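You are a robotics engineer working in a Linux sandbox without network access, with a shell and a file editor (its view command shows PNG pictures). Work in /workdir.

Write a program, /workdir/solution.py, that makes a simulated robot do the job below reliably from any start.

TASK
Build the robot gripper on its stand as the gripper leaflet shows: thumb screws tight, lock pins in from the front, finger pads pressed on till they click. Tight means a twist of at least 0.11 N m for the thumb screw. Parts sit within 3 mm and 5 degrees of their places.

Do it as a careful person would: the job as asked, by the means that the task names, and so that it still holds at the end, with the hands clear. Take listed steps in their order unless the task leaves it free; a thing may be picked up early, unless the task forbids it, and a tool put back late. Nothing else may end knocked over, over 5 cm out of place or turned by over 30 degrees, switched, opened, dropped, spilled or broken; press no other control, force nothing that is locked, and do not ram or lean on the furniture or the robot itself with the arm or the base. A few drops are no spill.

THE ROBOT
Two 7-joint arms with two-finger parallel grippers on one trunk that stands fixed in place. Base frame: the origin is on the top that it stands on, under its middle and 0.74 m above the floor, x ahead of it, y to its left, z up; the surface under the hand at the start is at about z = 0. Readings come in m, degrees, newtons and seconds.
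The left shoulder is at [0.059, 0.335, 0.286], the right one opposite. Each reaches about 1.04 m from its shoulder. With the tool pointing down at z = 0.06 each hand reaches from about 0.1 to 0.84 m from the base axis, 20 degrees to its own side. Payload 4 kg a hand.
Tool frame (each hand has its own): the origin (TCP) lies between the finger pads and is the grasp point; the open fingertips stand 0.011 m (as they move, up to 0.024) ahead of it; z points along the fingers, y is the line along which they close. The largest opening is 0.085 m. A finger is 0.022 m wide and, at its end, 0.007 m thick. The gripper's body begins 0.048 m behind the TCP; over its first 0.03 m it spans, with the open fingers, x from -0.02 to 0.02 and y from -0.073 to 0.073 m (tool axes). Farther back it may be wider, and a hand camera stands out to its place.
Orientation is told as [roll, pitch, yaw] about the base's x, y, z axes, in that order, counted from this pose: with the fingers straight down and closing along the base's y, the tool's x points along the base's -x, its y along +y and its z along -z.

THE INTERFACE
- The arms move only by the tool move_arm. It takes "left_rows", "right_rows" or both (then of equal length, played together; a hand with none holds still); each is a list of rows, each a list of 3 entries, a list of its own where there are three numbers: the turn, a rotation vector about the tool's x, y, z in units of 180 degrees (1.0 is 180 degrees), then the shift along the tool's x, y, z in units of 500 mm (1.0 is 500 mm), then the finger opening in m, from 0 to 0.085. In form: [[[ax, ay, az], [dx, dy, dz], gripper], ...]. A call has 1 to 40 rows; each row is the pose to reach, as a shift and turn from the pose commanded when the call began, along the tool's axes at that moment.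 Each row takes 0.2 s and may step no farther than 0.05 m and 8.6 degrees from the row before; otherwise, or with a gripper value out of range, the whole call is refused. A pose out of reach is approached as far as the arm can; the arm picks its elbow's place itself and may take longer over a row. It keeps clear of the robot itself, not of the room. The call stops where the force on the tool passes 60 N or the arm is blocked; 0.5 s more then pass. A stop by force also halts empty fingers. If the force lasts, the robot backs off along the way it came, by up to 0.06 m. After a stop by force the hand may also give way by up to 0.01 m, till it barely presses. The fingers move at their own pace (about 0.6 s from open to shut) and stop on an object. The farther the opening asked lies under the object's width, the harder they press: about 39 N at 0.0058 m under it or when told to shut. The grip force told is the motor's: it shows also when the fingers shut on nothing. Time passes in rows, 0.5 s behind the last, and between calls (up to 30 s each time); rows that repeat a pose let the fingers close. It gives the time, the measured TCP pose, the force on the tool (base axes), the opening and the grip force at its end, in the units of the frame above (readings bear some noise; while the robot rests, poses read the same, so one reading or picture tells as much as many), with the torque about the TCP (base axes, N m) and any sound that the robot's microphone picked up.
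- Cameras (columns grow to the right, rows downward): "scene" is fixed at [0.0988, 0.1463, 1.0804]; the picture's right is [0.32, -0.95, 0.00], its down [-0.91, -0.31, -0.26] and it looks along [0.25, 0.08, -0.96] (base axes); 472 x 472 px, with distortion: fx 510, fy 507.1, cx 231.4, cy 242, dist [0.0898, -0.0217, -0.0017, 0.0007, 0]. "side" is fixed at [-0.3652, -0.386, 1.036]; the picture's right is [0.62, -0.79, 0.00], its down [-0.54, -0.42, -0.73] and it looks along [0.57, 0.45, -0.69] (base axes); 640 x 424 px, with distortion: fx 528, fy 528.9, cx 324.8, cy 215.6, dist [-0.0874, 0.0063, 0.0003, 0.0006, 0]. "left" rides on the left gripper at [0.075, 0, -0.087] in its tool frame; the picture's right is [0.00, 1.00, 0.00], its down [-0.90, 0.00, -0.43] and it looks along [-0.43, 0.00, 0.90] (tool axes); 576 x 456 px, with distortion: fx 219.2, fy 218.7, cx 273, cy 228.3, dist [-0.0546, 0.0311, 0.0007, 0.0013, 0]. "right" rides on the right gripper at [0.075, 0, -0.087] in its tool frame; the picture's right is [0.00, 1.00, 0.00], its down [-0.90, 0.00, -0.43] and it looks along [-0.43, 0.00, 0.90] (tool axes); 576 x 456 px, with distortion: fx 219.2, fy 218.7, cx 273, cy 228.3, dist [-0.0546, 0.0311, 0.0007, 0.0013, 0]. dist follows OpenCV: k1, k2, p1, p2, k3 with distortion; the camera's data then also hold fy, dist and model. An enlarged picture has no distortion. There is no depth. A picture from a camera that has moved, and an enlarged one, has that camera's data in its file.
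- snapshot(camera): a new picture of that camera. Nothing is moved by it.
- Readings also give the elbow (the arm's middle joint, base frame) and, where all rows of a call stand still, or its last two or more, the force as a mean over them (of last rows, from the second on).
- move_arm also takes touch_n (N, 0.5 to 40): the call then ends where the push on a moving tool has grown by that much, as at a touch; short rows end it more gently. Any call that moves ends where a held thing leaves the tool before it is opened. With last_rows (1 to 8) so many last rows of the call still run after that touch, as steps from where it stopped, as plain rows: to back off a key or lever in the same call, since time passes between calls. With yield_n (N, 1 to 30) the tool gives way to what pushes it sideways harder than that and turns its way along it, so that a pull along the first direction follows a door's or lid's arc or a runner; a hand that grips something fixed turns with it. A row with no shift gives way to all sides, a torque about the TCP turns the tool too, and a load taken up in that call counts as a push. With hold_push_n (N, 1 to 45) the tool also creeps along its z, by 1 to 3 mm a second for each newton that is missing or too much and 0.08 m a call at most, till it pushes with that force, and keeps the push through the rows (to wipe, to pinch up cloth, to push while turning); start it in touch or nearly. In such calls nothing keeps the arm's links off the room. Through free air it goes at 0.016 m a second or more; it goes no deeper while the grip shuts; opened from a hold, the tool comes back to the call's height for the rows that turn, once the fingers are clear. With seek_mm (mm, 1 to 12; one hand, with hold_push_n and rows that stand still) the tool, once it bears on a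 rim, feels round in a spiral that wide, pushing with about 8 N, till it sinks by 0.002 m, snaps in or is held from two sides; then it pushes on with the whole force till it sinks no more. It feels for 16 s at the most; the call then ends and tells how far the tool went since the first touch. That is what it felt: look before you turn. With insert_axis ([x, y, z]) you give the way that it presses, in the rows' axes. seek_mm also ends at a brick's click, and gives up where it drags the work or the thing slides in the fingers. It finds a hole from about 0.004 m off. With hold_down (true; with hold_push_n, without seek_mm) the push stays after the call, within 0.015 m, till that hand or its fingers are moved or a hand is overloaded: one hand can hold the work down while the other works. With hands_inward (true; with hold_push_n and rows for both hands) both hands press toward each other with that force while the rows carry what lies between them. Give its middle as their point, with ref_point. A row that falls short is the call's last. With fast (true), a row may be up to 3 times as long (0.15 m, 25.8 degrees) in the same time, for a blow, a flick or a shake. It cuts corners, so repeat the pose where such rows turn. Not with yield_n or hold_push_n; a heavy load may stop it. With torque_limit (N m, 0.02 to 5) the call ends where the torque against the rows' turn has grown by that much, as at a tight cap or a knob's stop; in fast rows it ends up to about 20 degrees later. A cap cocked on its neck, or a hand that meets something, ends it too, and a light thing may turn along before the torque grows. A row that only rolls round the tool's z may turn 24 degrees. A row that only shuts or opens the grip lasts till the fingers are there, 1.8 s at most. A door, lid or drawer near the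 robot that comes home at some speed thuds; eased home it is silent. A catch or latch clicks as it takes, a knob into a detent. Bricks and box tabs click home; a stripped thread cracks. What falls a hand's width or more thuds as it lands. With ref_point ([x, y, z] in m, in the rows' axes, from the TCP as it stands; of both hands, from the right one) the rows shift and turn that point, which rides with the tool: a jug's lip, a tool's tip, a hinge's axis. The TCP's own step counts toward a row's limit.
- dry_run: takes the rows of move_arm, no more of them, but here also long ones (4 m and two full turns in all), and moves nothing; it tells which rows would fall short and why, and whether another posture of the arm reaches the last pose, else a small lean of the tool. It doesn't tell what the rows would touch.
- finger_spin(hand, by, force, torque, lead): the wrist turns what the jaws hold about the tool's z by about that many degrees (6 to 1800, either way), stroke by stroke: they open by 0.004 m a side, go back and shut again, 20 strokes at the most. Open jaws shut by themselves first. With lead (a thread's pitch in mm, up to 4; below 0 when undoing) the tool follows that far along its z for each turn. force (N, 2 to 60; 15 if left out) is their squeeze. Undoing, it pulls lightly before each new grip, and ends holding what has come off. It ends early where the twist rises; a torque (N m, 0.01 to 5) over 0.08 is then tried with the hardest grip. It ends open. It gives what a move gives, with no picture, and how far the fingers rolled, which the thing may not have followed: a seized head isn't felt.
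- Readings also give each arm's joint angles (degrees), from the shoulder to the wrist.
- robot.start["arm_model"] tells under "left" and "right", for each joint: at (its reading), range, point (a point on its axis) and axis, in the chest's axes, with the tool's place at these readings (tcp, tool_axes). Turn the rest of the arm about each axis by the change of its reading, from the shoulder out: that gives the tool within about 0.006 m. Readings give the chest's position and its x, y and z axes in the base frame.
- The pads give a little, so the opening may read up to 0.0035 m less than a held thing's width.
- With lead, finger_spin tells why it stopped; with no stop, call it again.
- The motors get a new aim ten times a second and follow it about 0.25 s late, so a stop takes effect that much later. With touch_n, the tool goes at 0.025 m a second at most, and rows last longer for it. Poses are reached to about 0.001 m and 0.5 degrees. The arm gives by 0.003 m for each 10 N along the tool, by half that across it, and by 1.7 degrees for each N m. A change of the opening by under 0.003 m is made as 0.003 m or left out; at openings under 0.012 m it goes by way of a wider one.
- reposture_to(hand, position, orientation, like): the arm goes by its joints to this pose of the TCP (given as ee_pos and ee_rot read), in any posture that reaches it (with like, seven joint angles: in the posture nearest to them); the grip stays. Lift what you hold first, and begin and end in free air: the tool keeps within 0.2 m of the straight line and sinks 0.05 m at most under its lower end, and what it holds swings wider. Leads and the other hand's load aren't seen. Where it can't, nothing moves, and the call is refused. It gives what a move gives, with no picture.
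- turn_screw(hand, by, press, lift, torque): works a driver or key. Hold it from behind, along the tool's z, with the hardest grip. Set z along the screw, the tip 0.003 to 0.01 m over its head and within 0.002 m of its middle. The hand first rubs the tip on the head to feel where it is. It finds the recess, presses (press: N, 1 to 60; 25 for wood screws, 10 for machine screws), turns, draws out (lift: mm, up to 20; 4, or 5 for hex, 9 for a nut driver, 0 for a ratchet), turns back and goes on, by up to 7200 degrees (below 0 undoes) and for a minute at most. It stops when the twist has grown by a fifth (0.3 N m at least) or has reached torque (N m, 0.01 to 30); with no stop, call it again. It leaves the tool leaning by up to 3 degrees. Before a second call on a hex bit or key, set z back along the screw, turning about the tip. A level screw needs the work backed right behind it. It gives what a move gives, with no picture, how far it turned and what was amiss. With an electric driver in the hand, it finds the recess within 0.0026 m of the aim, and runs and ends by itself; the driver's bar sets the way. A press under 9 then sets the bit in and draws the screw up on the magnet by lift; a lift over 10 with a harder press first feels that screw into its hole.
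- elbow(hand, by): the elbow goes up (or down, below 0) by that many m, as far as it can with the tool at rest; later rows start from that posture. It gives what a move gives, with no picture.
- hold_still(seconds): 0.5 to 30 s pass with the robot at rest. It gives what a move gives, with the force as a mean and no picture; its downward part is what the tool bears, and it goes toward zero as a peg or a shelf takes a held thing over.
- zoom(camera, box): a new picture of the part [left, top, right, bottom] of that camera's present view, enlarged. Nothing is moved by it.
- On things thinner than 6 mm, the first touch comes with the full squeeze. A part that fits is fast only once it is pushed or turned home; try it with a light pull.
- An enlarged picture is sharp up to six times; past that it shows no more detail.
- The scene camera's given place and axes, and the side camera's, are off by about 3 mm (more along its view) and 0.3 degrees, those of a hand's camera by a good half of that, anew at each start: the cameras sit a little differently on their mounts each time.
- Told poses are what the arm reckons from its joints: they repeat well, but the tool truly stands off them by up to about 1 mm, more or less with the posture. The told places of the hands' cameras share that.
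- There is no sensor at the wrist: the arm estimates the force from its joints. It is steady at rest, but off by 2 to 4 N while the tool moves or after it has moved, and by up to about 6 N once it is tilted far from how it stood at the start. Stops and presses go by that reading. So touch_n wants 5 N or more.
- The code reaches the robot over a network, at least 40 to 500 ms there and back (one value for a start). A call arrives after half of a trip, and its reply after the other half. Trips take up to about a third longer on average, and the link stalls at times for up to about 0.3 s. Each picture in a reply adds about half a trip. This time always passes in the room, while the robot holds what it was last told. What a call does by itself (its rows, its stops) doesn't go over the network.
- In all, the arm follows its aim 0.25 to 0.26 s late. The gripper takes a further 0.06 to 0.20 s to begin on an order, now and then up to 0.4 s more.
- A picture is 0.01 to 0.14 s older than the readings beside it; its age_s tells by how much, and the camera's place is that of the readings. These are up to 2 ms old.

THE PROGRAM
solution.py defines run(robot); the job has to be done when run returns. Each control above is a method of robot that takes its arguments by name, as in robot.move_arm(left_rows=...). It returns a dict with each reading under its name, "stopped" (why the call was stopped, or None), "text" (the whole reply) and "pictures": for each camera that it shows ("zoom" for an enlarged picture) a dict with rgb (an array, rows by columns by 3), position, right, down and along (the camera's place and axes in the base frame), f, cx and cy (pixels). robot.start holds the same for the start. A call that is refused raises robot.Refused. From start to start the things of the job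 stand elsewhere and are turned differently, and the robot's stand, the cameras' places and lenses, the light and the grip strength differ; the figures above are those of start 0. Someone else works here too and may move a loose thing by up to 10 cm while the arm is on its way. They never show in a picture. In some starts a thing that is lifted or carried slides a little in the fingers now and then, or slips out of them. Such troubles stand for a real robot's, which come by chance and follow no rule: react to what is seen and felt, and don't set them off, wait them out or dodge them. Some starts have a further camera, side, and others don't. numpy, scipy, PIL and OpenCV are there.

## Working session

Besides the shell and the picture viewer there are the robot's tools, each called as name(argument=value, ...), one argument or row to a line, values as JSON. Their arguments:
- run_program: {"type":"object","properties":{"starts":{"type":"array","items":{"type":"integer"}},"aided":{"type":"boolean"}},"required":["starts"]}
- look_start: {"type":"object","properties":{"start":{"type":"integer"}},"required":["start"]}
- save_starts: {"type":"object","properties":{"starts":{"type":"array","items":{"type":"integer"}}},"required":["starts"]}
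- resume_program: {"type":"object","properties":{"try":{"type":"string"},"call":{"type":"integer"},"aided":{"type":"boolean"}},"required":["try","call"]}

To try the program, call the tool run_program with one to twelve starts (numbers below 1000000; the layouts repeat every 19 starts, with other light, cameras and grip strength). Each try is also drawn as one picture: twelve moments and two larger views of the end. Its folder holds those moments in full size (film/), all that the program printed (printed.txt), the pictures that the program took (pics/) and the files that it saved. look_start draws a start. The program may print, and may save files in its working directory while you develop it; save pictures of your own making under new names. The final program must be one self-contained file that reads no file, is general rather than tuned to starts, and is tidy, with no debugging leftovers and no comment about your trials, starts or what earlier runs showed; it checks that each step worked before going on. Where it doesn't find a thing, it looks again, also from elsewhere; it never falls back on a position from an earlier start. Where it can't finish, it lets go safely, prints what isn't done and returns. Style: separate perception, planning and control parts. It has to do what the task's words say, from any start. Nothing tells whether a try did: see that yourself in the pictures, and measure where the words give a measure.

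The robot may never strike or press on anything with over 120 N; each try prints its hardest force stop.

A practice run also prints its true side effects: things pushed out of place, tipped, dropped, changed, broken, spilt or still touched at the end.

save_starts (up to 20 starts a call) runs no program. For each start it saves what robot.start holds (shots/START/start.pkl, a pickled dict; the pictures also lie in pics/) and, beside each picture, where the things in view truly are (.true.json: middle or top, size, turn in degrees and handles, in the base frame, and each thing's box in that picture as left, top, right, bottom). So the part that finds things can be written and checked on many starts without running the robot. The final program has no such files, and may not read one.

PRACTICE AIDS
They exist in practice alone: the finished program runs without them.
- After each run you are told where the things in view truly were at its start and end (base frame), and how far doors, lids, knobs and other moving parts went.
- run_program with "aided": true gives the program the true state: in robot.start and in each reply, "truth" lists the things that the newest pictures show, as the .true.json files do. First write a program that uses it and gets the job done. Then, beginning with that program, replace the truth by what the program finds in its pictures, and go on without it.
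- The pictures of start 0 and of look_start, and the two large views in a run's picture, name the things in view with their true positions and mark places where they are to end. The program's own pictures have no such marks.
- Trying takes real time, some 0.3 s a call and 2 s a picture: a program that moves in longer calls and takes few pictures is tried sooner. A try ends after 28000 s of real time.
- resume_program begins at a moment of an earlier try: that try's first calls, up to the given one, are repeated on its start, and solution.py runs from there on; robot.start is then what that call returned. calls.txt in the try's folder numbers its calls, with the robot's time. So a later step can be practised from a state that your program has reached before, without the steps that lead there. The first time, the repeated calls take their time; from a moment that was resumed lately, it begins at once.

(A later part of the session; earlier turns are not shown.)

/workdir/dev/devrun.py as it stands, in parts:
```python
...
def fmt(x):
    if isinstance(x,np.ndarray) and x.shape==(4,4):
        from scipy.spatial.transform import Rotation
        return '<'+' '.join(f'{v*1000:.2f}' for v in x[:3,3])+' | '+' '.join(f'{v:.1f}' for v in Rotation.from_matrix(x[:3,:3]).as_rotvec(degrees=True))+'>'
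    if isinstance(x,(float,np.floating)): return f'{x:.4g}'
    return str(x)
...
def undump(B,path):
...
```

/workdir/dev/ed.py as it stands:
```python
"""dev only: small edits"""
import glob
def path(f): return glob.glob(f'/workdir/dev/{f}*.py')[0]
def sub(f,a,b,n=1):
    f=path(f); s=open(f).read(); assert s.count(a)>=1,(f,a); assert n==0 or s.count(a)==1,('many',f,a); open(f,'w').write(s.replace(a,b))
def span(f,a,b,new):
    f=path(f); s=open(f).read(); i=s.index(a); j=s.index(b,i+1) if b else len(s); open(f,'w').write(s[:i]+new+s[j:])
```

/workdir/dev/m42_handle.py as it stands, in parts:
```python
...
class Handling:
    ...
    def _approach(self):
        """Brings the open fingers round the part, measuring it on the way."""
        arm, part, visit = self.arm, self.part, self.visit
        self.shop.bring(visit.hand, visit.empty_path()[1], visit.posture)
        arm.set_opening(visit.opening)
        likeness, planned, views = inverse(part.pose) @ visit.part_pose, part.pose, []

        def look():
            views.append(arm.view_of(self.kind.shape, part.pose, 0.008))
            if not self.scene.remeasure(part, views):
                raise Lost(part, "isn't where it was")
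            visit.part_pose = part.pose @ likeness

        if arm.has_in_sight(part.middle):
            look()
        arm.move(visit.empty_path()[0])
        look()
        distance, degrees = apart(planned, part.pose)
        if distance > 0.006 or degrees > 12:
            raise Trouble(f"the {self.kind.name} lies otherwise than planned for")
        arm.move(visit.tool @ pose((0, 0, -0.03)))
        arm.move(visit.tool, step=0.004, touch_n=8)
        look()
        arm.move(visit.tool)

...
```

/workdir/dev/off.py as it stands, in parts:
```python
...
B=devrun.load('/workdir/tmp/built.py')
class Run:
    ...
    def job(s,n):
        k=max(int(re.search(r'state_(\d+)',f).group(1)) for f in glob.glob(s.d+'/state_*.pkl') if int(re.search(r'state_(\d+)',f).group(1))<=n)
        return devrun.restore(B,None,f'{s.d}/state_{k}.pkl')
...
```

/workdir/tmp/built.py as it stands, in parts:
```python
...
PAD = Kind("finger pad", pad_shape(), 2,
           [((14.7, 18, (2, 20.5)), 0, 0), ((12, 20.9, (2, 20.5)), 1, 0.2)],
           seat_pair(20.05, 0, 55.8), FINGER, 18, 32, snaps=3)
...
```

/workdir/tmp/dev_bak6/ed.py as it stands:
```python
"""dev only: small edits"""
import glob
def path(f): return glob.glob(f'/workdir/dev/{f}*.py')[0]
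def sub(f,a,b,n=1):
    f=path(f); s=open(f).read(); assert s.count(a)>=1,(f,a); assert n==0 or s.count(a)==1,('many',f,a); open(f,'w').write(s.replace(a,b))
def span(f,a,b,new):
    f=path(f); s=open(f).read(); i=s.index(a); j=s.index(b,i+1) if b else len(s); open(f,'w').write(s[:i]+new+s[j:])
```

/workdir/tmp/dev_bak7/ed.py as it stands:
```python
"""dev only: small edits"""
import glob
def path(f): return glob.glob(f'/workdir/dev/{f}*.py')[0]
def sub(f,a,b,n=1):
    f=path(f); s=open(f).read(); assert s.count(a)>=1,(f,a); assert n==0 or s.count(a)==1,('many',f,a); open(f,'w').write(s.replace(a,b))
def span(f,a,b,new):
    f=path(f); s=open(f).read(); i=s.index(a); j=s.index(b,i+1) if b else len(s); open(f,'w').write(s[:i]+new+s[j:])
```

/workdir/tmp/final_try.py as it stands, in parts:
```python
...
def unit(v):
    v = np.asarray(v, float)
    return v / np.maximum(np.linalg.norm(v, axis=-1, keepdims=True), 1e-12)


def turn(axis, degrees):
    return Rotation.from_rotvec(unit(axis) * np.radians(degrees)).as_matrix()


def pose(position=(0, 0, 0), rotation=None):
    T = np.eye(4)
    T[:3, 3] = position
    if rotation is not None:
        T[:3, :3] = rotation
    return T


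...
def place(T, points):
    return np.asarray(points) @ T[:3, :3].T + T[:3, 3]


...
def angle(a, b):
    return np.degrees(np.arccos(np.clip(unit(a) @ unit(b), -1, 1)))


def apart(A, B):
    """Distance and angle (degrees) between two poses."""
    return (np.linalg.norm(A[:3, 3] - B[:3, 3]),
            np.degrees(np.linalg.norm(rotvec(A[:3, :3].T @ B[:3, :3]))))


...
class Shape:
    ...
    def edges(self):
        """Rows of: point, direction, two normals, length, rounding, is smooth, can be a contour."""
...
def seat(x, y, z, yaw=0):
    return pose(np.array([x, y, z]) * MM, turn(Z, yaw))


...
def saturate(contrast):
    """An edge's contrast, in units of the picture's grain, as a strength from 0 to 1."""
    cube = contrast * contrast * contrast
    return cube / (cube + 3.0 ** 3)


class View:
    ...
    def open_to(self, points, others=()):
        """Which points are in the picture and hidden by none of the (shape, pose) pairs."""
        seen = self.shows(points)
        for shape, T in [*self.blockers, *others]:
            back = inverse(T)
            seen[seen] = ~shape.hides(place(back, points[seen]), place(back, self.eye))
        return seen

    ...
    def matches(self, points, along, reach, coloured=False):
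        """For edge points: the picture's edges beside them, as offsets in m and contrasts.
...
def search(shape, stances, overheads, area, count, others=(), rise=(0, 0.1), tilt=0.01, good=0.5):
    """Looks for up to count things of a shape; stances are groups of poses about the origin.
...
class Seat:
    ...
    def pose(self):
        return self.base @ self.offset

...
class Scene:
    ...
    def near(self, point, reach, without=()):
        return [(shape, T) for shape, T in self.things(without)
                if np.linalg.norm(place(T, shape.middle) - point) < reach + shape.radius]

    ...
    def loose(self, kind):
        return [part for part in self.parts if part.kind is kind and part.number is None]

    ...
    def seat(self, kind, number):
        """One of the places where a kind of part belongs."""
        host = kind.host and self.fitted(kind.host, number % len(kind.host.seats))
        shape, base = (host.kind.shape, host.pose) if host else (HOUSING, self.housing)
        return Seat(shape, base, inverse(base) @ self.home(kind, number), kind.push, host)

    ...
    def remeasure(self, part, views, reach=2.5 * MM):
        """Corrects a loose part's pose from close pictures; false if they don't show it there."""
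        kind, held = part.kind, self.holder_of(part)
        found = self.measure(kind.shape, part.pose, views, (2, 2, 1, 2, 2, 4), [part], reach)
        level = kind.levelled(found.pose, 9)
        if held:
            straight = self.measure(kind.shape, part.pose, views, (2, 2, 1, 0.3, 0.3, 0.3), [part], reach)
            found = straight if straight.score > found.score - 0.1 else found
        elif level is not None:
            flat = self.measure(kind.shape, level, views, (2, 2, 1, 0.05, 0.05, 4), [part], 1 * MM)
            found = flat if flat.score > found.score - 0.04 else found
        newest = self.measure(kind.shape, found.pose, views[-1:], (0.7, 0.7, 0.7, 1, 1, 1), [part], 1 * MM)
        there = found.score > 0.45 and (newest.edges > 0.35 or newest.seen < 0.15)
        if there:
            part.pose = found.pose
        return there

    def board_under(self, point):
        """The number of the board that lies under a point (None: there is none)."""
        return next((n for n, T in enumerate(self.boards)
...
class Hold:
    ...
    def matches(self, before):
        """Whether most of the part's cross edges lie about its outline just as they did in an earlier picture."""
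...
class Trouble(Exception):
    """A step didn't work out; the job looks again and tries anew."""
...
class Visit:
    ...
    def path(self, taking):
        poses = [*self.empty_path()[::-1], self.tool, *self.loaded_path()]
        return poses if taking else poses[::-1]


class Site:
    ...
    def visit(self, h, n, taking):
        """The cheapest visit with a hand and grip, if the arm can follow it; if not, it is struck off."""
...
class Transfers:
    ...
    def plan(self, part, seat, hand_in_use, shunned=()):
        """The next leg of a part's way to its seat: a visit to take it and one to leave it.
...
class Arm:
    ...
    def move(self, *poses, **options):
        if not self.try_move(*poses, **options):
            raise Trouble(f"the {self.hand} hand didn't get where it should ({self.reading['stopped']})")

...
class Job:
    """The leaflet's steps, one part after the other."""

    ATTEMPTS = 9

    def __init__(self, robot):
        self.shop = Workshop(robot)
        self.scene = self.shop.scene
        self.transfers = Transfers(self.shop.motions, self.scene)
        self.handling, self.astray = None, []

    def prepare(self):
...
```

View /workdir/tmp/a.png

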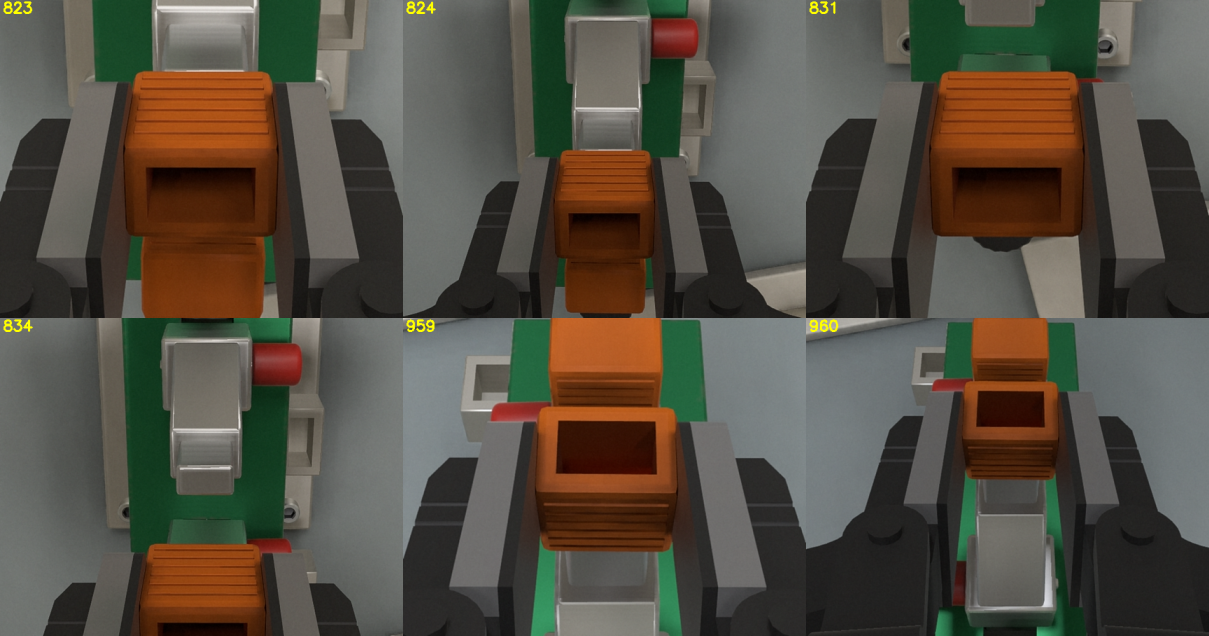

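```bash
cd /workdir; cat dev/m20_view.py; sed -n '/^class Shape/,/^def /p' dev/m10_solid.py
```

```text
from m12_kinds import *
# ---8<---
# ============================================================================
# Perception
# ============================================================================


def saturate(contrast):
    """An edge's contrast, in units of the picture's grain, as a strength from 0 to 1."""
    cube = contrast * contrast * contrast
    return cube / (cube + 3.0 ** 3)


class View:
    """An undistorted picture with the pose of its camera (x right, y down, z along)."""

    def __init__(self, picture, camera, blockers=()):
        self.camera, self.eye, self.blockers = camera, camera[:3, 3], list(blockers)
        self.f, self.centre = picture["f"], np.array([picture["cx"], picture["cy"]], float)
        self.size = np.array(picture["rgb"].shape[1::-1])
        tone = cv2.GaussianBlur(np.sqrt(picture["rgb"].astype(np.float32) + 12) * 3200, (0, 0), 0.8)
        fine = tone - cv2.GaussianBlur(tone, (0, 0), 1.5)
        self.tone, self.grain = tone.astype(np.uint16), max(50.0, 1.5 * float(np.median(np.abs(fine[::3, ::3]))))
        self.paints = self._paints(cv2.GaussianBlur(picture["rgb"], (0, 0), 0.8))

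    @staticmethod
    def _paints(rgb):
        """For each pixel, one bit for each paint that it may show."""
        hue, pure, bright = cv2.split(cv2.cvtColor(rgb.astype(np.float32) / 255, cv2.COLOR_RGB2HSV))
        usual = np.percentile(bright[::4, ::4], 70)
        vivid = (pure > 0.42) & (bright > 0.22 * usual)
        may_be = {"steel": ~vivid, "white": (pure < 0.3) & (bright > 0.6 * usual),
                  "dark": ~vivid & (bright < 0.62 * usual),
                  "red": vivid & ((hue > 335) | (hue < 11)), "orange": vivid & (hue > 9) & (hue < 35),
                  "yellow": vivid & (hue > 36) & (hue < 66),
                  "brass": (pure > 0.3) & (bright > 0.22 * usual) & (hue > 28) & (hue < 66),
                  "green": (pure > 0.3) & (bright > 0.22 * usual) & (hue > 105) & (hue < 172)}
        return sum(may_be[paint].astype(np.uint8) << n for n, paint in enumerate(PAINTS))

    def moved(self, change):
        """The same picture with its camera, and the hand that it shows, moved by a change of pose."""
        other = copy.copy(self)
        other.camera, other.blockers = change @ self.camera, [(shape, change @ T) for shape, T in self.blockers]
        other.eye = other.camera[:3, 3]
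        return other

    def project(self, points):
        """Pixels and depths of points."""
        p = (points - self.eye) @ self.camera[:3, :3]
        depth = np.maximum(p[..., 2], 1e-3)
        return self.centre + self.f * p[..., :2] / depth[..., None], depth

    def on_level(self, pixels, z=0.0):
        """The points at a height that pixels show."""
        p = (np.asarray(pixels, float) - self.centre) / self.f
        rays = np.concatenate([p, np.ones_like(p[..., :1])], -1) @ self.camera[:3, :3].T
        return self.eye + rays * ((z - self.eye[2]) / np.minimum(rays[..., 2:], -0.2))

    def shows(self, points, border=4):
        pixels, depth = self.project(points)
        return (depth > 0.02) & (pixels > border).all(-1) & (pixels < self.size - 1 - border).all(-1)

    def open_to(self, points, others=()):
        """Which points are in the picture and hidden by none of the (shape, pose) pairs."""
        seen = self.shows(points)
        for shape, T in [*self.blockers, *others]:
            back = inverse(T)
            seen[seen] = ~shape.hides(place(back, points[seen]), place(back, self.eye))
        return seen

    def painted(self, points, paints):
        """Which points show the paints (numbers in PAINTS) that they should."""
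        pixels = np.clip(self.project(points)[0].round(), 0, self.size - 1).astype(int)
        return (self.paints[pixels[:, 1], pixels[:, 0]] >> paints.astype(np.uint8)) & 1

    def _contrasts(self, pixels, normals, span, coloured):
        """The contrast of crisp edges that lie along the given ones, at each pixel's step across them.

        coloured marks those that have to part two colours.
        """
        offsets = np.arange(-span - 6, span + 7)[:, None]
        lines = [cv2.remap(self.tone, ((pixels + side * normals[:, ::-1] * [1, -1])[:, None]
                                       + offsets * normals[:, None]).astype(np.float32),
                           None, cv2.INTER_LINEAR, borderMode=cv2.BORDER_REPLICATE).astype(np.float32)
                 for side in (-2, 0, 2)]
        profile = (lines[0] + lines[1] + lines[2]) / 3
        slope = (profile[:, 2:] - profile[:, :-2]) / 2
        crisp = slope[:, 4:-4] - 0.3 * (slope[:, :-8] + slope[:, 8:])
        askew = (lines[2] - lines[0])[:, 5:-5] * 0.4
        across, crisp, askew = (np.einsum("nkc,nkc->nk", g, g) for g in (slope[:, 4:-4], crisp, askew))
        contrasts = np.sqrt(np.maximum(np.minimum(across, crisp) - askew, 0)) / self.grain
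        if np.any(coloured):
            colour = unit(profile[coloured])
            contrasts[coloured] *= np.linalg.norm(colour[:, 10:] - colour[:, :-10], axis=2) > 0.12
        return contrasts

    def matches(self, points, along, reach, coloured=False):
        """For edge points: the picture's edges beside them, as offsets in m and contrasts.

        Also gives, for each point, the way in space along which those offsets count.
        """
        pixels, depth = self.project(points)
        normals = unit(self.project(points + MM * along)[0] - pixels)[:, ::-1] * [-1, 1]
        span = int(np.clip(np.ceil(reach * self.f / np.median(depth)), 3, 60))
        contrasts = self._contrasts(pixels, normals, span, coloured)
        before, here, after = contrasts[:, :-2], contrasts[:, 1:-1], contrasts[:, 2:]
        peak = (here > before) & (here >= after)
        fine = np.where(peak, (before - after) / np.minimum(2 * (before - 2 * here + after), -1e-6), 0)
        offsets = (np.arange(-span, span + 1) + fine) * (depth / self.f)[:, None]
        lean = np.sum(normals * (pixels - self.centre), 1) / self.f
        return offsets, np.where(peak, here, 0), np.c_[normals, -lean] @ self.camera[:3, :3].T


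class Sighting:
    """A shape's pose as pictures give it, and how well they bear it out (0 to 1)."""

    def __init__(self, T, edges=0.0, paint=0.0, seen=0.0):
        self.pose, self.edges, self.paint, self.seen = T, edges, paint, seen
        self.score = edges * min(1.0, 0.15 + paint) * min(1.0, 0.3 + seen)


def fit(shape, T, views, spread, frame=None, others=(), reach=2 * MM):
    """Moves a shape from a guessed pose till its edges lie on those of the pictures.

    spread tells how far the guess may be off: in mm along and in degrees about the axes of
    frame (by default the base's, at the shape's middle). The search begins as wide as reach.
    """
    frame = pose(place(T, shape.middle)) if frame is None else frame
    pivot, axes, guess = frame[:3, 3], frame[:3, :3], T
    distances = np.array([np.linalg.norm(place(T, shape.middle) - view.eye) for view in views])
    sway = np.maximum(0.08 * MM, 0.003 * (distances - 0.13)) * (len(views) > 1) + 1e-6
    stiffness = np.r_[np.array(spread[:3]) * MM, np.radians(spread[3:]), np.repeat(sway, 3)] ** -2.0
    change, chosen = np.zeros(len(stiffness)), [None] * len(views)
    pixel = np.maximum(0.25 * MM, distances / [view.f for view in views])
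    for step, width in enumerate(np.r_[reach, np.geomspace(reach, 0.25 * MM, 9), 0.25 * MM]):
        normal, pull, agreed, total, whole = np.diag(stiffness), -stiffness * change, 0.0, 1e-9, 1e-9
        for n, view in enumerate(views):
            eye, own = place(inverse(T), view.eye), slice(6 + 3 * n, 9 + 3 * n)
            if step % 3 == 0:
                facing = shape.edges_facing(eye)
                chosen[n] = facing[view.open_to(place(T, shape.edges[facing, :3]), others)], len(facing)
            if len(chosen[n][0]) < 6:
                continue
            points, along, weight = shape.outline(eye, chosen[n][0])
            points, sigma = place(T, points), max(width, pixel[n])
            offsets, contrast, way = view.matches(points + change[own], along @ T[:3, :3].T, 2.6 * sigma,
                                                  shape.ribbed and shape.on_contour(eye, chosen[n][0]))
            strength = saturate(contrast)
            vote = strength * np.sqrt(contrast) * np.exp(-0.5 * (offsets / sigma) ** 2)
            votes = vote.sum(1) + 1e-9
            trust = 0.5 * weight * votes / (votes + 0.7) / (0.3 * MM + sigma) ** 2
            J = np.zeros((len(points), len(change)))
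            J[:, :3], J[:, 3:6], J[:, own] = way @ axes, np.cross(points - pivot - axes @ change[:3], way) @ axes, way
            normal += J.T @ (J * trust[:, None])
            pull += J.T @ (trust * (vote * offsets).sum(1) / votes)
            agreed += weight @ (strength * np.exp(-0.5 * (offsets / (1.3 * sigma)) ** 2)).max(1)
            total += weight.sum()
            whole = max(whole, len(points) / chosen[n][1])
        change += np.linalg.solve(normal, pull) * (1.3 if width > 0.4 * MM else 1.0)
        spin = Rotation.from_rotvec(axes @ change[3:6]).as_matrix()
        T = pose(pivot + axes @ change[:3] + spin @ (guess[:3, 3] - pivot), spin @ guess[:3, :3])
    return Sighting(T, agreed / total, paint_agreement(shape, T, views, others), whole)


def paint_agreement(shape, T, views, others=()):
    """The share of the shape's visible surface that shows its paint; glare in one picture counts less."""
    shares = []
    for view in views:
        marks = shape.marks(unit(place(inverse(T), view.eye) - shape.middle)[None])[0, shape.EDGE_MARKS:]
        points = place(T, marks[:, :3])
        seen = view.open_to(points, others)
        if seen.any():
            shares.append((view.painted(points[seen], marks[seen, 6]).mean() + 1e-3) * np.ones(seen.sum()))
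    shares = np.concatenate(shares or [[0.0]])
    return float(np.percentile(shares, 75))


def fit_from_many(shape, guesses, views, spread, frame=None, others=(), reach=2 * MM, enough=0.6):
    """The best fit from several guesses, tried in order till one is good enough."""
    best = Sighting(guesses[0])
    for guess in guesses:
        found = fit(shape, guess, views, spread, frame, others, reach)
        best = found if found.score > best.score else best
        if best.score > enough:
            break
    return best


def camera_mount(picture, told, opening):
    """Where a hand's camera truly sits on its tool, from a picture of the open pads (None: not seen)."""
    guesses = [pose(np.array(offset) * MM) for offset in
               sorted(itertools.product((-3, 0, 3), (-3, 0, 3), (0,)), key=np.linalg.norm)]
    found = fit_from_many(Shape(pad_solids(opening), 1.0), guesses, [View(picture, told)],
                          (2, 2, 2, 0.1, 0.1, 0.2), told, reach=2.5 * MM, enough=0.55)
    return inverse(found.pose) @ told if found.score > 0.35 else None
class Shape:
    """A rigid thing made of solids and holes, with the edges and paints that a camera sees of it.

    A ribbed thing shows lines that aren't its edges, so its contour counts only where the colour changes.
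    """

    SIGHTS = directions(400)
    EDGE_MARKS, PAINT_MARKS = 72, 24

    def __init__(self, pieces, spacing=1.2, ribbed=False):
        self.pieces, self.spacing, self.ribbed = pieces, spacing * MM, ribbed
        self.solids = [s for s in pieces if s.paint != "hole"]
        self.corners = np.vstack([s.corners for s in self.solids])
        self.middle = (self.corners.min(0) + self.corners.max(0)) / 2
        self.radius = np.linalg.norm(self.corners - self.middle, axis=1).max()
        self._marks = {}

    def filled(self, points, margin=0.0):
        inside = np.zeros(points.shape[:-1], bool)
        for piece in self.pieces:
            within = piece.depth(points) > (margin if piece.paint == "hole" else -margin)
            inside = inside & ~within if piece.paint == "hole" else inside | within
        return inside

    def edges(self):
        """Rows of: point, direction, two normals, length, rounding, is smooth, can be a contour."""
        rows = []
        a = (np.arange(8) + 0.5)[:, None, None] * np.pi / 4
        for piece in self.pieces:
            e = piece.ridges(self.spacing)
            ring = np.cos(a) * e[:, 6:9] + np.sin(a) * np.cross(e[:, 3:6], e[:, 6:9])
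            share = self.filled(e[:, :3] + 0.1 * MM * ring).sum(0)
            smooth = np.sum(e[:, 6:9] * e[:, 9:12], 1) > 0.9
            outer = (share > 0) & (share < 4)
            inlay = piece.paint != "hole" and not any(
                s is not piece and s.paint == piece.paint and (s.depth(piece.corners) > -0.1 * MM).any()
                for s in self.solids)
            keep = np.where(smooth, (share > 0) & (share <= 4) & (piece.paint != "hole"),
                            (share > 0) & (share < 8) & ((share != 4) | inlay))
            rows.append(np.c_[e, np.where(outer, piece.rounding, 0), smooth, outer | smooth][keep])
        return np.vstack(rows)

    def skin(self):
        """Rows of: a point on the surface, its normal and its paint."""
        rows = []
        for solid in self.solids:
            points, normals = solid.skin(self.radius / 12)
            bare = self.filled(points - 0.1 * MM * normals) & ~self.filled(points + 0.1 * MM * normals)
            rows.append(np.c_[points, normals, np.full(len(points), PAINTS.index(solid.paint))][bare])
        return np.vstack(rows)

    def hides(self, points, eye):
        """Which points the shape hides from an eye; both are in the shape's frame."""
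        rays = eye - points
        nearest = np.clip(np.sum((self.middle - points) * rays, 1) / np.sum(rays * rays, 1), 0, 1)
        near = np.linalg.norm(points + nearest[:, None] * rays - self.middle, axis=1) < self.radius
        hidden = np.zeros(len(points), bool)
        if near.any():
            starts, rays, gaps = points[near], rays[near], []
            for piece in reversed(self.pieces):
                if piece.paint == "hole":
                    gaps.append(piece.crossing(starts, rays, 0.05 * MM))
                    continue
                enter, leave = piece.crossing(starts, rays, -0.05 * MM)
                blocked = enter < leave
                for begin, end in gaps:
                    blocked &= (begin > enter) | (end < leave)
                hidden[near] |= blocked
        return hidden

    def edges_facing(self, eye):
        """The numbers of the edge points that an eye sees."""
        rays = eye - self.edges[:, :3]
        first, second = (np.sum(self.edges[:, k:k + 3] * rays, 1) > 0 for k in (6, 9))
        chosen = np.flatnonzero((first != second) | (self.edges[:, 14] == 0))
        return chosen[~self.hides(self.edges[chosen, :3], eye)]

    def on_contour(self, eye, chosen):
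        e = self.edges[chosen]
        first, second = (np.sum(e[:, k:k + 3] * (eye - e[:, :3]), 1) for k in (6, 9))
        return (first * second < 0) & (e[:, 15] > 0)

    def outline(self, eye, chosen):
        """Where those edges appear to the eye, with their directions and weights."""
        e = self.edges[chosen]
        point, along, first, second, rounding = e[:, :3], e[:, 3:6], e[:, 6:9], e[:, 9:12], e[:, 13:14]
        ray, out, contour = unit(eye - point), unit(first + second), self.on_contour(eye, chosen)
        across = np.cross(along, ray)
        rim = unit(across) * np.sign(np.sum(across * out, 1))[:, None]
        core = point - rounding * (first + second) / (1 + np.sum(first * second, 1))[:, None]
        weight = e[:, 12] / MM * np.linalg.norm(across, axis=1) * np.where(contour, 1.0, 0.4)
        return core + rounding * np.where(contour[:, None], rim, out), along, weight

    def marks(self, sights):
        """For each line of sight a fixed number of edge and paint points: rows of point, direction, paint."""
        nearest = np.argmax(sights @ self.SIGHTS.T, -1)
        for n in set(nearest) - set(self._marks):
            eye = self.middle + self.SIGHTS[n] * 0.4
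            points, along, weight = self.outline(eye, self.edges_facing(eye))
            skin = self.skin[~self.hides(self.skin[:, :3], eye)]
            shown = np.abs(skin[:, 3:6] @ self.SIGHTS[n])
            self._marks[n] = np.vstack([
                np.c_[points, along, -np.ones(len(points))][sample_evenly(weight, self.EDGE_MARKS)],
                skin[sample_evenly(shown, self.PAINT_MARKS)]]).astype(np.float32)
        return np.array([self._marks[n] for n in nearest])


def sample_evenly(weights, count):
```

```bash
cd /workdir; grep -n -i -B2 -A12 'dump' dev/devrun.py | head -60; ls runs/041_start1004/dump | grep -c pad; ls runs/041_start1004/dump | grep pad | tr '\n' ' ' | cut -c1-900; du -sh runs; df -h /workdir | tail -1
```

```text
16-            if isinstance(o,dict) and 'pictures' in o and o['pictures']: return ('reading',{k:v for k,v in o.items() if k not in('pictures','truth')})
17-            return names.get(id(o))
18:    with open(path,'wb') as f: P(f).dump(job)
19-def restore(B,robot,path):
20-    class U(pickle.Unpickler):
21-        def persistent_load(s,p): return p[1] if isinstance(p,tuple) else robot if p=='robot' else None if p=='none' else getattr(B,p)
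22-    return U(open(path,'rb')).load()
23-def fmt(x):
24-    if isinstance(x,np.ndarray) and x.shape==(4,4):
25-        from scipy.spatial.transform import Rotation
26-        return '<'+' '.join(f'{v*1000:.2f}' for v in x[:3,3])+' | '+' '.join(f'{v:.1f}' for v in Rotation.from_matrix(x[:3,:3]).as_rotvec(degrees=True))+'>'
27-    if isinstance(x,(float,np.floating)): return f'{x:.4g}'
28-    return str(x)
29:def dumper(B,robot):
30-    import cv2
31:    names=named(B); os.makedirs('dump',exist_ok=True); count=[0]
32-    class P(pickle.Pickler):
33-        def persistent_id(s,o):
34-            if isinstance(o,B.View): return ('view',o.n)
35-            if isinstance(o,B.Shape) and id(o) not in names and hasattr(o,'tenths'): return ('hand',o.tenths)
36-            return names.get(id(o))
37-    hs=B._hand_shape
38-    def hand(t): s=hs(t); s.tenths=t; return s
39-    B._hand_shape=hand
40:    def dump(tag,views,data):
41-        for v in views:
42:            if not os.path.exists(f'dump/view{v.n}.pkl'):
43:                with open(f'dump/view{v.n}.pkl','wb') as f: P(f).dump((cv2.imencode('.png',v.rgb)[1],v.f,v.centre,v.camera,v.blockers))
44-        count[0]+=1
45:        with open(f'dump/{views[-1].n:04d}_{count[0]:04d}_{tag}.pkl','wb') as f: P(f).dump(data)
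46:    return dump
47:def undump(B,path):
48-    import cv2
49-    d=os.path.dirname(path)
50-    class U(pickle.Unpickler):
51-        def persistent_load(s,p):
52-            if not isinstance(p,tuple): return getattr(B,p)
53-            if p[0]=='hand': return B._hand_shape(p[1])
54-            png,f,c,cam,bl=U(open(f'{d}/view{p[1]}.pkl','rb')).load(); rgb=cv2.imdecode(png,1)
55-            v=B.View({'rgb':rgb,'f':f,'cx':c[0],'cy':c[1]},cam,bl); v.rgb=rgb; v.n=p[1]; return v
56-    return U(open(path,'rb')).load()
57-def instrument(B,robot,overlays=True):
58:    dump=dumper(B,robot) if overlays else lambda *a:None
59-    import cv2
60-    B.note=lambda *w: robot.say('  *',*map(fmt,w))
61-    init=B.View.__init__
62-    def vinit(s,picture,*a,**k): init(s,picture,*a,**k); s.n=robot.n; s.rgb=picture['rgb'] if overlays else None
63-    B.View.__init__=vinit
64-    os.makedirs('ov',exist_ok=True)
65-    def overlay(shape,T,views,tag):
66-        if not overlays: return
67-        v=views[-1]; im=v.rgb[...,::-1].copy(); eye=B.place(B.inverse(T),v.eye); p,a,w=shape.outline(eye,shape.edges_facing(eye)); P=B.place(T,p); P=P[v.open_to(P)]
68-        for q in v.project(P)[0]: cv2.circle(im,(int(q[0]*16),int(q[1]*16)),13,(255,0,255),-1,cv2.LINE_AA,4)
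69-        cv2.putText(im,f'{v.n} {tag}',(4,16),0,0.55,(0,255,255),1,cv2.LINE_AA); cv2.imwrite(f'ov/{v.n:04d}_{tag.split()[0]}.jpg',im)
70-    m=B.Scene.measure
--
72-        f=m(s,shape,T,views,*a,**k); name=next((x.name for x in B.STEPS if x.shape is shape),'housing').split()[-1]
73-        robot.say(f'  . {name} n={len(views)} e={f.edges:.2f} p={f.paint:.2f} s={f.seen:.2f} by',fmt(B.inverse(T)@f.pose)); overlay(shape,f.pose,views,f'{name} {f.score:.2f}')
74:        dump(name,views,dict(shape=shape,T=T,views=views,args=a[:1],found=f.pose,others=[(x,P) for x,P in s.near(B.place(T,shape.middle),shape.radius+0.08,a[1] if len(a)>1 else ()) if P is not T])); return f
75-    B.Scene.measure=measure
100
0696_0202_pad.pkl 0696_0203_pad.pkl 0696_0204_pad.pkl 0698_0205_pad.pkl 0698_0206_pad.pkl 0698_0207_pad.pkl 0701_0208_pad.pkl 0701_0209_pad.pkl 0701_0210_pad.pkl 0706_0211_held_pad.pkl 0710_0212_held_pad.pkl 0713_0214_held_pad.pkl 0736_0218_misfit_pad.pkl 0741_0219_pad.pkl 0741_0220_pad.pkl 0741_0221_pad.pkl 0743_0222_pad.pkl 0743_0223_pad.pkl 0743_0224_pad.pkl 0746_0225_pad.pkl 0746_0226_pad.pkl 0746_0227_pad.pkl 0751_0228_held_pad.pkl 0774_0229_pad.pkl 0774_0230_pad.pkl 0774_0231_pad.pkl 0776_0232_pad.pkl 0776_0233_pad.pkl 0776_0234_pad.pkl 0779_0235_pad.pkl 0779_0236_pad.pkl 0779_0237_pad.pkl 0784_0238_held_pad.pkl 0806_0239_pad.pkl 0806_0240_pad.pkl 0806_0241_pad.pkl 0808_0242_pad.pkl 0808_0243_pad.pkl 0808_0244_pad.pkl 0811_0245_pad.pkl 0811_0246_pad.pkl 0811_0247_pad.pkl 0816_0248_held_pad.pkl 0820_0249_held_pad.pkl 0823_0251_held_pad.pkl 0831_0253_held_pad.pkl 0833_0254_held_pad.p
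47G	runs
/dev/vda        252G   49G   33G  60% /
```

```bash
cd /workdir; du -sh runs/041_start1004/{dump,ov,pics,film}; rm -rf runs/0[0-2]?_start*/{dump,ov} runs/03[0-3]_start*/{dump,ov}; cat > tmp/sock.py <<'EOF'
import sys; sys.path.insert(0,'/workdir/dev')
from off import *
MM=B.MM
def socket_shown(T,views,others):
    rim=B.PAD.shape.edges[(np.abs(B.PAD.shape.edges[:,:3])<[5*MM,8*MM,0.1*MM]).all(1)]
    out=[]
    for view in views:
        pts=B.place(T,rim[:,:3]); seen=view.open_to(pts,others); c=B.unit(view.eye-T[:3,3])@-T[:3,2]
        if c>0.2 and seen.mean()>0.4:
            out.append((round(c,2),round(seen.mean(),2),round(float(B.saturate(view.matches(pts[seen],rim[seen,3:6]@T[:3,:3].T,0.6*MM)[1]).max(1).mean()),2)))
    return out
FLIP=B.pose(2*B.PAD.shape.middle,B.turn(B.X,180))
for run in sys.argv[1:]:
  fs=sorted(f for f in glob.glob(f'/workdir/runs/{run}/dump/*_pad.pkl') if 'held' not in f and 'misfit' not in f)
  last={}
  for f in fs: last[os.path.basename(f)[:4]]=f
  print(run)
  for n,f in last.items():
    d=devrun.undump(B,f); T=d['found']
    print(' ',n,round(T[2,2],1),'open',*socket_shown(T,d['views'][-1:],d['others']),'closed',*socket_shown(T@FLIP,d['views'][-1:],d['others']),end=';')
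  print()
EOF
python tmp/sock.py 041_start1004 041_start1008 041_start1003 2>&1 | sed 's/np.float64//g;s/[(),]//g'
```

```text
759M	runs/041_start1004/dump
15M	runs/041_start1004/ov
110M	runs/041_start1004/pics
1.9M	runs/041_start1004/film
041_start1004
  0696 1.0 open closed 0.97 1.0 0.13;  0698 1.0 open closed 0.9 1.0 0.18;  0701 1.0 open closed 0.79 1.0 0.24;  0741 1.0 open closed 0.94 1.0 0.09;  0743 1.0 open closed 0.84 1.0 0.21;  0746 1.0 open closed 0.71 1.0 0.18;  0774 1.0 open closed 0.97 1.0 1.0;  0776 1.0 open closed 0.9 1.0 1.0;  0779 1.0 open closed 0.79 1.0 1.0;  0806 1.0 open closed 0.98 1.0 1.0;  0808 1.0 open closed 0.93 1.0 1.0;  0811 1.0 open closed 0.82 1.0 1.0;  0870 1.0 open closed 0.93 1.0 1.0;  0874 1.0 open closed 0.98 1.0 1.0;  0876 1.0 open closed 0.95 1.0 1.0;  0879 1.0 open closed 0.85 1.0 1.0;  0942 -0.0 open closed 0.52 1.0 0.98;  0944 -0.0 open closed 0.79 1.0 1.0;  0947 0.0 open closed 0.88 1.0 0.99;  1007 -0.0 open closed 0.79 1.0 1.0;
041_start1008
  0705 1.0 open closed 0.98 1.0 0.19;  0707 1.0 open closed 0.95 1.0 0.24;  0710 1.0 open closed 0.86 1.0 0.15;  0749 1.0 open closed 0.96 1.0 0.09;  0751 1.0 open closed 0.9 1.0 0.21;  0754 1.0 open closed 0.8 1.0 0.2;  0780 1.0 open closed 0.99 1.0 0.17;  0782 1.0 open closed 0.97 1.0 0.2;  0785 1.0 open closed 0.9 1.0 0.25;
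041_start1003
  0557 1.0 open closed 0.97 1.0 0.07;  0559 1.0 open closed 0.9 1.0 0.19;  0562 1.0 open closed 0.78 1.0 0.15;  0599 1.0 open closed 0.96 1.0 0.08;  0601 1.0 open closed 0.9 1.0 0.18;  0604 1.0 open closed 0.78 1.0 0.07;  0626 1.0 open closed 0.97 1.0 0.06;  0628 1.0 open closed 0.9 1.0 0.22;  0631 1.0 open closed 0.78 1.0 0.18;
```

```bash
cd /workdir; timeout 550 python tmp/sock.py $(cd runs; ls -d 034_* 037_* 039_* 040_*) 2>&1 | sed 's/np.float64//g;s/[(),]//g' > tmp/sock.txt; python - <<'EOF'
import re,numpy as np
c=[];run=None
for l in open('/workdir/tmp/sock.txt'):
    if not l.startswith(' '): run=l.strip(); continue
    for e in l.split(';'):
        m=re.search(r'closed (\S+) (\S+) (\S+)',e)
        if m:
            c.append(float(m.group(3)))
            if c[-1]>0.4: print(run,e)
        if re.search(r'open \d',e): print('OPEN',run,e)
print(len(c),np.percentile(c,[50,90,99,100]))
EOF
```

```text
175 [0.17 0.25 0.29 0.29]
```

```bash
cd /workdir; dev/lg 041_start1004 '==== lock pin 1' '==== finger pad 0' | cut -c1-175 | grep -v 'press\|like' | head -40; grep -E '^#(4[5-9][0-9]|5[0-9][0-9]) move . n1 d0.0 g(0|11|12) ' runs/041_start1004/log.txt | cut -c1-130; grep -B12 -m1 'between the fingers' runs/041_start1005/log.txt | grep -v zoom | cut -c1-150
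```

```text
==== lock pin 1 (state_448) cpu 165
== plan lock pin right w=12.8 tilt 1>0 to=seat grip <0.00 -18.01 18.00 | -69.3 -69.3 -69.3> 0.7s
#463 move r n6 d16.5 g12  > 127.5 151.0 42.3 | 0.0 -1.2 13.0 F 1.6 0.5 1.5 w21.8  STOP row 4 the held thing left the tool
!! Looking again: the lock pin isn't between the fingers as planned.
  * board 0.9555 <-0.50 0.48 0.04 | -0.0 0.0 -0.1> (np.float64(0.0003109691675225673), np.float64(0.11451784874824329))
  * found lock pin 0.7749 <145.93 155.84 25.07 | 17.2 -97.7 7.6>
== plan lock pin right w=12.8 tilt 10>0 to=seat grip <0.00 -18.01 18.00 | -69.3 -69.3 -69.3> 0.5s
!! Looking again: the lock pin isn't between the fingers as planned.
  * board 0.9414 <0.27 -0.01 0.01 | 0.0 0.0 0.0> (np.float64(0.0002534546286392005), np.float64(0.03561664107143447))
  * found lock pin 0.6131 <152.59 155.50 6.32 | 20.7 -83.9 1.1>
!! Looking again: the lock pin can't be gripped as it seems to lie.
  * board 0.9413 <-0.30 0.09 0.07 | -0.0 0.0 0.0> (np.float64(0.00036981444969441625), np.float64(0.02851136601622062))
  * found lock pin 0.7545 <146.15 156.13 25.61 | -106.4 -54.3 107.1>
== plan lock pin right w=12.8 tilt 6>0 to=seat grip <0.00 -18.01 18.00 | -69.3 -69.3 -69.3> 0.8s
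#662 move r n6 d16.5 g12  > 125.8 152.7 40.0 | -3.4 -4.3 12.8 F 1.1 -0.4 0.3 w12.9  STOP row 1 the held thing left the tool
  . held <-2.04 0.02 0.86 | -0.0 0.8 0.3> True
  * touch 0.02083 <0.16 0.07 20.83 | 0.1 0.3 -0.0>
  * touch -0.0002007 <-0.44 0.35 -0.20 | 0.3 0.3 -0.0>
  * push -0.004636 <0.04 0.22 -4.64 | 0.2 0.3 -0.0>
  * end -0.004636 <0.04 0.22 -4.64 | 0.2 0.3 -0.0>
  * misfit <0.56 -0.19 0.52 | 0.5 0.1 0.0>
  * closed 0.0006707
#461 move r n1 d0.0 g12  > 137.0 153.7 42.8 | 0.0 -1.2 13.0 F 1.1 0.1 1.1 w12.9  
#466 move r n1 d0.0 g0  > 104.9 146.5 42.3 | 0.0 -1.2 13.0 F 0.1 0.4 0.4 w0.0  
#467 move r n1 d0.0 g0  > 104.9 146.5 42.4 | 0.0 -1.2 13.0 F 0.2 0.4 0.3 w0.0  
#494 move r n1 d0.0 g12  > 127.0 150.3 40.0 | 5.0 -9.1 12.4 F 1.1 -1.4 0.3 w21.8  
  . pin n=3 e=0.82 p=1.00 s=0.62 by <-0.15 0.10 -0.01 | -1.3 0.2 0.0>
  . pin n=3 e=0.81 p=1.00 s=0.62 by <-0.13 0.13 -0.08 | -0.0 0.0 -0.0>
  . pin n=1 e=0.84 p=0.83 s=0.61 by <-0.08 -0.08 -0.16 | -0.1 -0.0 0.0>
#476 move l n1 d0.2 g24  > 315.0 702.1 43.2 | 0.0 -1.2 -7.7 F 1.4 1.3 0.4 w24.0  
#477 move l n1 d0.0 g12  > 315.0 702.1 43.2 | 0.0 -1.2 -7.7 F 1.5 1.2 0.6 w12.7  
#479 move l n6 d16.5 g12  > 299.3 705.0 43.4 | -0.4 -1.0 -7.8 F 2.3 -2.1 1.6 w12.7  STOP row 6 the held thing left the tool
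#481 move l n6 d16.7 g12  > 289.5 706.0 43.2 | -0.4 -1.1 -7.8 F 1.7 -0.4 0.6 w11.5  STOP row 4 the held thing left the tool
#482 move l n3 d6.8 g12  > 282.8 706.7 42.8 | -0.4 -1.1 -7.8 F 1.3 0.6 -0.3 w11.5  
#483 move l n1 d0.0 g0  > 283.1 706.7 43.0 | 0.0 -0.7 -7.8 F 1.6 0.9 1.5 w0.0  
!! Looking again: the lock pin isn't between the fingers as planned.
```

```bash
cd /workdir; sed -n '/^#45[3-9]/,/^#46[89]/p;/^#48[6-9]/,/^#49[6]/p;/^#65[4-9]/,/^#66[7]/p' runs/041_start1004/log.txt | grep -v 'zoom\|^  \. ' | cut -c1-150; grep -h -E '^#[0-9]+ move . n[0-9]+ d[0-9.]+ g12 ' runs/0{38,39,40,41}_*/log.txt | grep -o ' w[0-9.]* .*' | awk '{print $1, ($2=="STOP"?"stop":"")}' | sort | uniq -c | sort -k2 | tr '\n' ';'
```

```text
#453 move r n1 d0.0 g24  > 135.3 152.8 220.4 | 0.0 -1.2 13.0 F 1.0 0.4 -0.6 w23.5  
#455 move r n3 d116.6 g24  > 135.7 153.2 103.5 | -0.1 -1.2 13.0 F 0.6 0.4 1.3 w23.5  
#457 move r n1 d30.0 g24  > 136.5 153.7 73.5 | -0.1 -1.2 13.1 F 0.8 1.0 0.8 w23.5  
#458 move r n8 d30.0 g24 touch=8 > 136.9 153.2 43.0 | 0.0 -1.2 13.0 F 0.6 0.0 0.9 w23.5  
#460 move r n1 d0.5 g24  > 137.2 153.6 43.5 | 0.0 -1.2 13.0 F 0.6 -0.1 0.9 w23.5  
#461 move r n1 d0.0 g12  > 137.0 153.7 42.8 | 0.0 -1.2 13.0 F 1.1 0.1 1.1 w12.9  
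#463 move r n6 d16.5 g12  > 127.5 151.0 42.3 | 0.0 -1.2 13.0 F 1.6 0.5 1.5 w21.8  STOP row 4 the held thing left the tool
#465 move r n8 d22.9 g12  > 104.8 146.4 42.4 | 0.0 -1.2 13.0 F 0.2 0.4 0.3 w11.2  
#466 move r n1 d0.0 g0  > 104.9 146.5 42.3 | 0.0 -1.2 13.0 F 0.1 0.4 0.4 w0.0  
!! Looking again: the lock pin isn't between the fingers as planned.
#467 move r n1 d0.0 g0  > 104.9 146.5 42.4 | 0.0 -1.2 13.0 F 0.2 0.4 0.3 w0.0  
#468 move r n9 d177.6 g0  > 104.3 146.5 220.0 | 0.0 -1.2 13.0 F 1.7 0.5 -0.9 w0.0  
#486 move r n1 d0.0 g24  > 118.6 141.8 220.1 | 4.9 -9.1 14.9 F 0.4 -0.2 0.3 w23.5  
#488 move r n4 d121.3 g24  > 118.8 142.2 98.8 | 5.0 -9.1 13.0 F 0.6 -0.3 0.7 w24.1  
#490 move r n1 d30.1 g24  > 123.3 146.8 69.5 | 5.0 -9.0 12.5 F 2.2 -0.4 1.4 w24.1  
#491 move r n8 d30.0 g24 touch=8 > 127.1 150.7 39.8 | 5.0 -9.1 12.5 F 1.5 -0.3 0.3 w23.5  
#493 move r n1 d0.4 g24  > 127.0 150.6 40.0 | 5.0 -9.1 12.5 F 1.5 -0.3 0.3 w23.5  
#494 move r n1 d0.0 g12  > 127.0 150.3 40.0 | 5.0 -9.1 12.4 F 1.1 -1.4 0.3 w21.8  
!! Looking again: the lock pin isn't between the fingers as planned.
#495 move r n1 d0.0 g27  > 127.0 150.4 40.0 | 5.0 -9.1 12.4 F 1.1 -1.4 0.3 w27.2  
#496 move r n11 d180.2 g27  > 119.9 142.6 220.1 | 5.1 -9.1 12.4 F 1.4 -0.1 0.4 w27.2  
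#654 move r n3 d118.6 g24  > 122.3 155.6 101.6 | -3.5 -4.3 12.7 F 0.0 -0.4 1.1 w24.1  
#656 move r n1 d30.5 g24  > 125.1 155.0 71.1 | -3.4 -4.3 12.8 F 0.6 -0.8 1.0 w24.1  
#657 move r n8 d30.0 g24 touch=8 > 127.5 152.9 41.1 | -3.4 -4.3 12.8 F 1.2 -1.2 0.2 w23.5  
#659 move r n1 d0.4 g24  > 127.8 152.7 40.5 | -3.4 -4.3 12.8 F 0.9 -0.7 0.5 w23.5  
#660 move r n1 d0.0 g12  > 127.8 152.7 40.5 | -3.4 -4.3 12.8 F 0.8 -0.6 0.6 w12.9  
#662 move r n6 d16.5 g12  > 125.8 152.7 40.0 | -3.4 -4.3 12.8 F 1.1 -0.4 0.3 w12.9  STOP row 1 the held thing left the tool
#664 move r n11 d30.7 g12  > 95.6 145.9 40.4 | -3.4 -4.3 12.8 F 0.4 -1.1 -0.3 w12.9  
#665 move r n1 d0.0 g0  > 95.7 145.7 40.3 | -3.4 -4.3 12.5 F 1.1 -0.5 -0.4 w12.9  
  * like 0.3989
  * like 0.5619
#667 move r n2 d74.8 g0  > 96.2 145.6 115.4 | -3.4 -4.3 12.4 F 0.0 -1.3 0.9 w12.9  
      1 w11.2 ;      1 w11.5 ;      1 w11.5 stop;     62 w12.7 ;      1 w12.7 stop;     59 w12.8 ;      3 w12.8 stop;     35 w12.9 ;      1 w12.9 stop;      6 w13.0 ;      3 w13.1 ;      9 w13.2 ;      4 w13.3 ;      1 w21.8 ;      1 w21.8 stop;
```

```bash
cd /workdir; cat > tmp/e9.py <<'EOF'
import sys; sys.path.insert(0,'/workdir/dev')
from ed import *
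sub('m22','''        if there:
            part.pose = found.pose
        return there
''','''        if there:
            part.pose = found.pose
        if there and kind is PAD:
            part.pose = socket_down(part.pose, views, self.near(part.middle, 0.08, [part]))
        return there
''')
sub('m20','''def camera_mount(''','''def socket_down(T, views, others):
    """A finger pad's pose, turned end for end if the pictures show the rim of its socket at the wrong end."""
    rim = PAD.shape.edges[(np.abs(PAD.shape.edges[:, :3]) < np.array([5, 8, 0.1]) * MM).all(1)]
    ends, shown = (T, T @ pose(2 * PAD.shape.middle, turn(X, 180))), [0.0, 0.0]
    for (n, end), view in itertools.product(enumerate(ends), views):
        points = place(end, rim[:, :3])
        seen = view.open_to(points, others)
        if angle(view.eye - end[:3, 3], -end[:3, 2]) < 70 and seen.mean() > 0.4:
            contrasts = view.matches(points[seen], rim[seen, 3:6] @ end[:3, :3].T, 0.6 * MM)[1]
            shown[n] += saturate(contrasts).max(1).mean() - 0.6
    return ends[np.argmax(shown)]


def camera_mount(''')
sub('m42','''            visit.part_pose = part.pose @ likeness

''','''            distance, degrees = apart(planned, part.pose)
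            if distance > 0.007 or degrees > 14:
                raise Trouble(f"the {self.kind.name} lies otherwise than planned for")
            visit.part_pose = part.pose @ likeness

''')
sub('m42','''        look()
        distance, degrees = apart(planned, part.pose)
        if distance > 0.006 or degrees > 12:
            raise Trouble(f"the {self.kind.name} lies otherwise than planned for")
        arm.move(visit.tool @ pose((0, 0, -0.03)))
''','''        look()
        arm.move(visit.tool @ pose((0, 0, -0.03)))
''')
sub('m50','ATTEMPTS = 9','ATTEMPTS = 13')
EOF
python tmp/e9.py; cat > tmp/t4.py <<'EOF'
import sys; sys.path.insert(0,'/workdir/dev')
from off import *
for n in ('0701','0746','0774','0811','0942','0947'):
    f=sorted(f for f in glob.glob(f'/workdir/runs/041_start1004/dump/{n}_*_pad.pkl'))[0]
    d=devrun.undump(B,f); T=d['found']; print(n,fmt(T),fmt(B.socket_down(T,d['views'],d['others'])))
r=Run('041_start1004'); job=r.job(740); sc=job.scene
pad=sc.loose(B.PAD)[0]
pad.pose=B.pose(np.array([309.46,-433.24,8.09])/1000,B.turn(B.Z,92.6))@B.pose(2*B.PAD.shape.middle,B.turn(B.X,180))
import time
for k in range(4):
    t=time.time(); seat=sc.seat(B.PAD,1); a,b,stop=job.transfers.plan(pad,seat,'right',[]); print(a.hand,fmt(a.tool),fmt(b.tool),fmt(b.part_pose),stop is seat,round(time.time()-t,1))
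    if stop is seat: break
    pad.pose=b.part_pose
EOF
python tmp/t4.py
```

```text
0701 <183.43 11.71 8.79 | 0.2 -0.3 103.0> <183.43 11.71 8.79 | 0.2 -0.3 103.0>
0746 <287.35 -437.23 9.19 | 0.3 0.1 90.6> <287.35 -437.23 9.19 | 0.3 0.1 90.6>
0774 <309.70 -433.26 8.16 | -0.1 0.1 92.7> <309.72 -433.21 30.16 | 124.2 130.2 -0.2>
0811 <352.11 -311.22 7.54 | -0.4 0.1 121.1> <352.01 -311.12 29.54 | 88.4 156.4 -0.1>
0942 <494.86 -50.03 8.22 | -17.9 -90.3 -17.6> <474.55 -41.60 7.62 | 113.2 -22.7 116.4>
0947 <495.07 -49.94 7.60 | -17.7 -88.9 -17.8> <474.76 -41.48 7.53 | 114.7 -23.1 115.1>
left <308.49 -411.80 36.06 | 103.4 -98.8 42.8> <411.96 214.47 28.81 | 151.2 40.5 -62.6> <406.80 211.49 7.35 | 23.5 -87.8 23.5> False 4.2
right <382.38 197.39 28.54 | -35.2 131.2 14.6> <357.56 -179.15 153.99 | -100.9 -100.7 -41.8> <357.56 -157.95 125.79 | -0.0 0.1 -90.1> True 1.3
```

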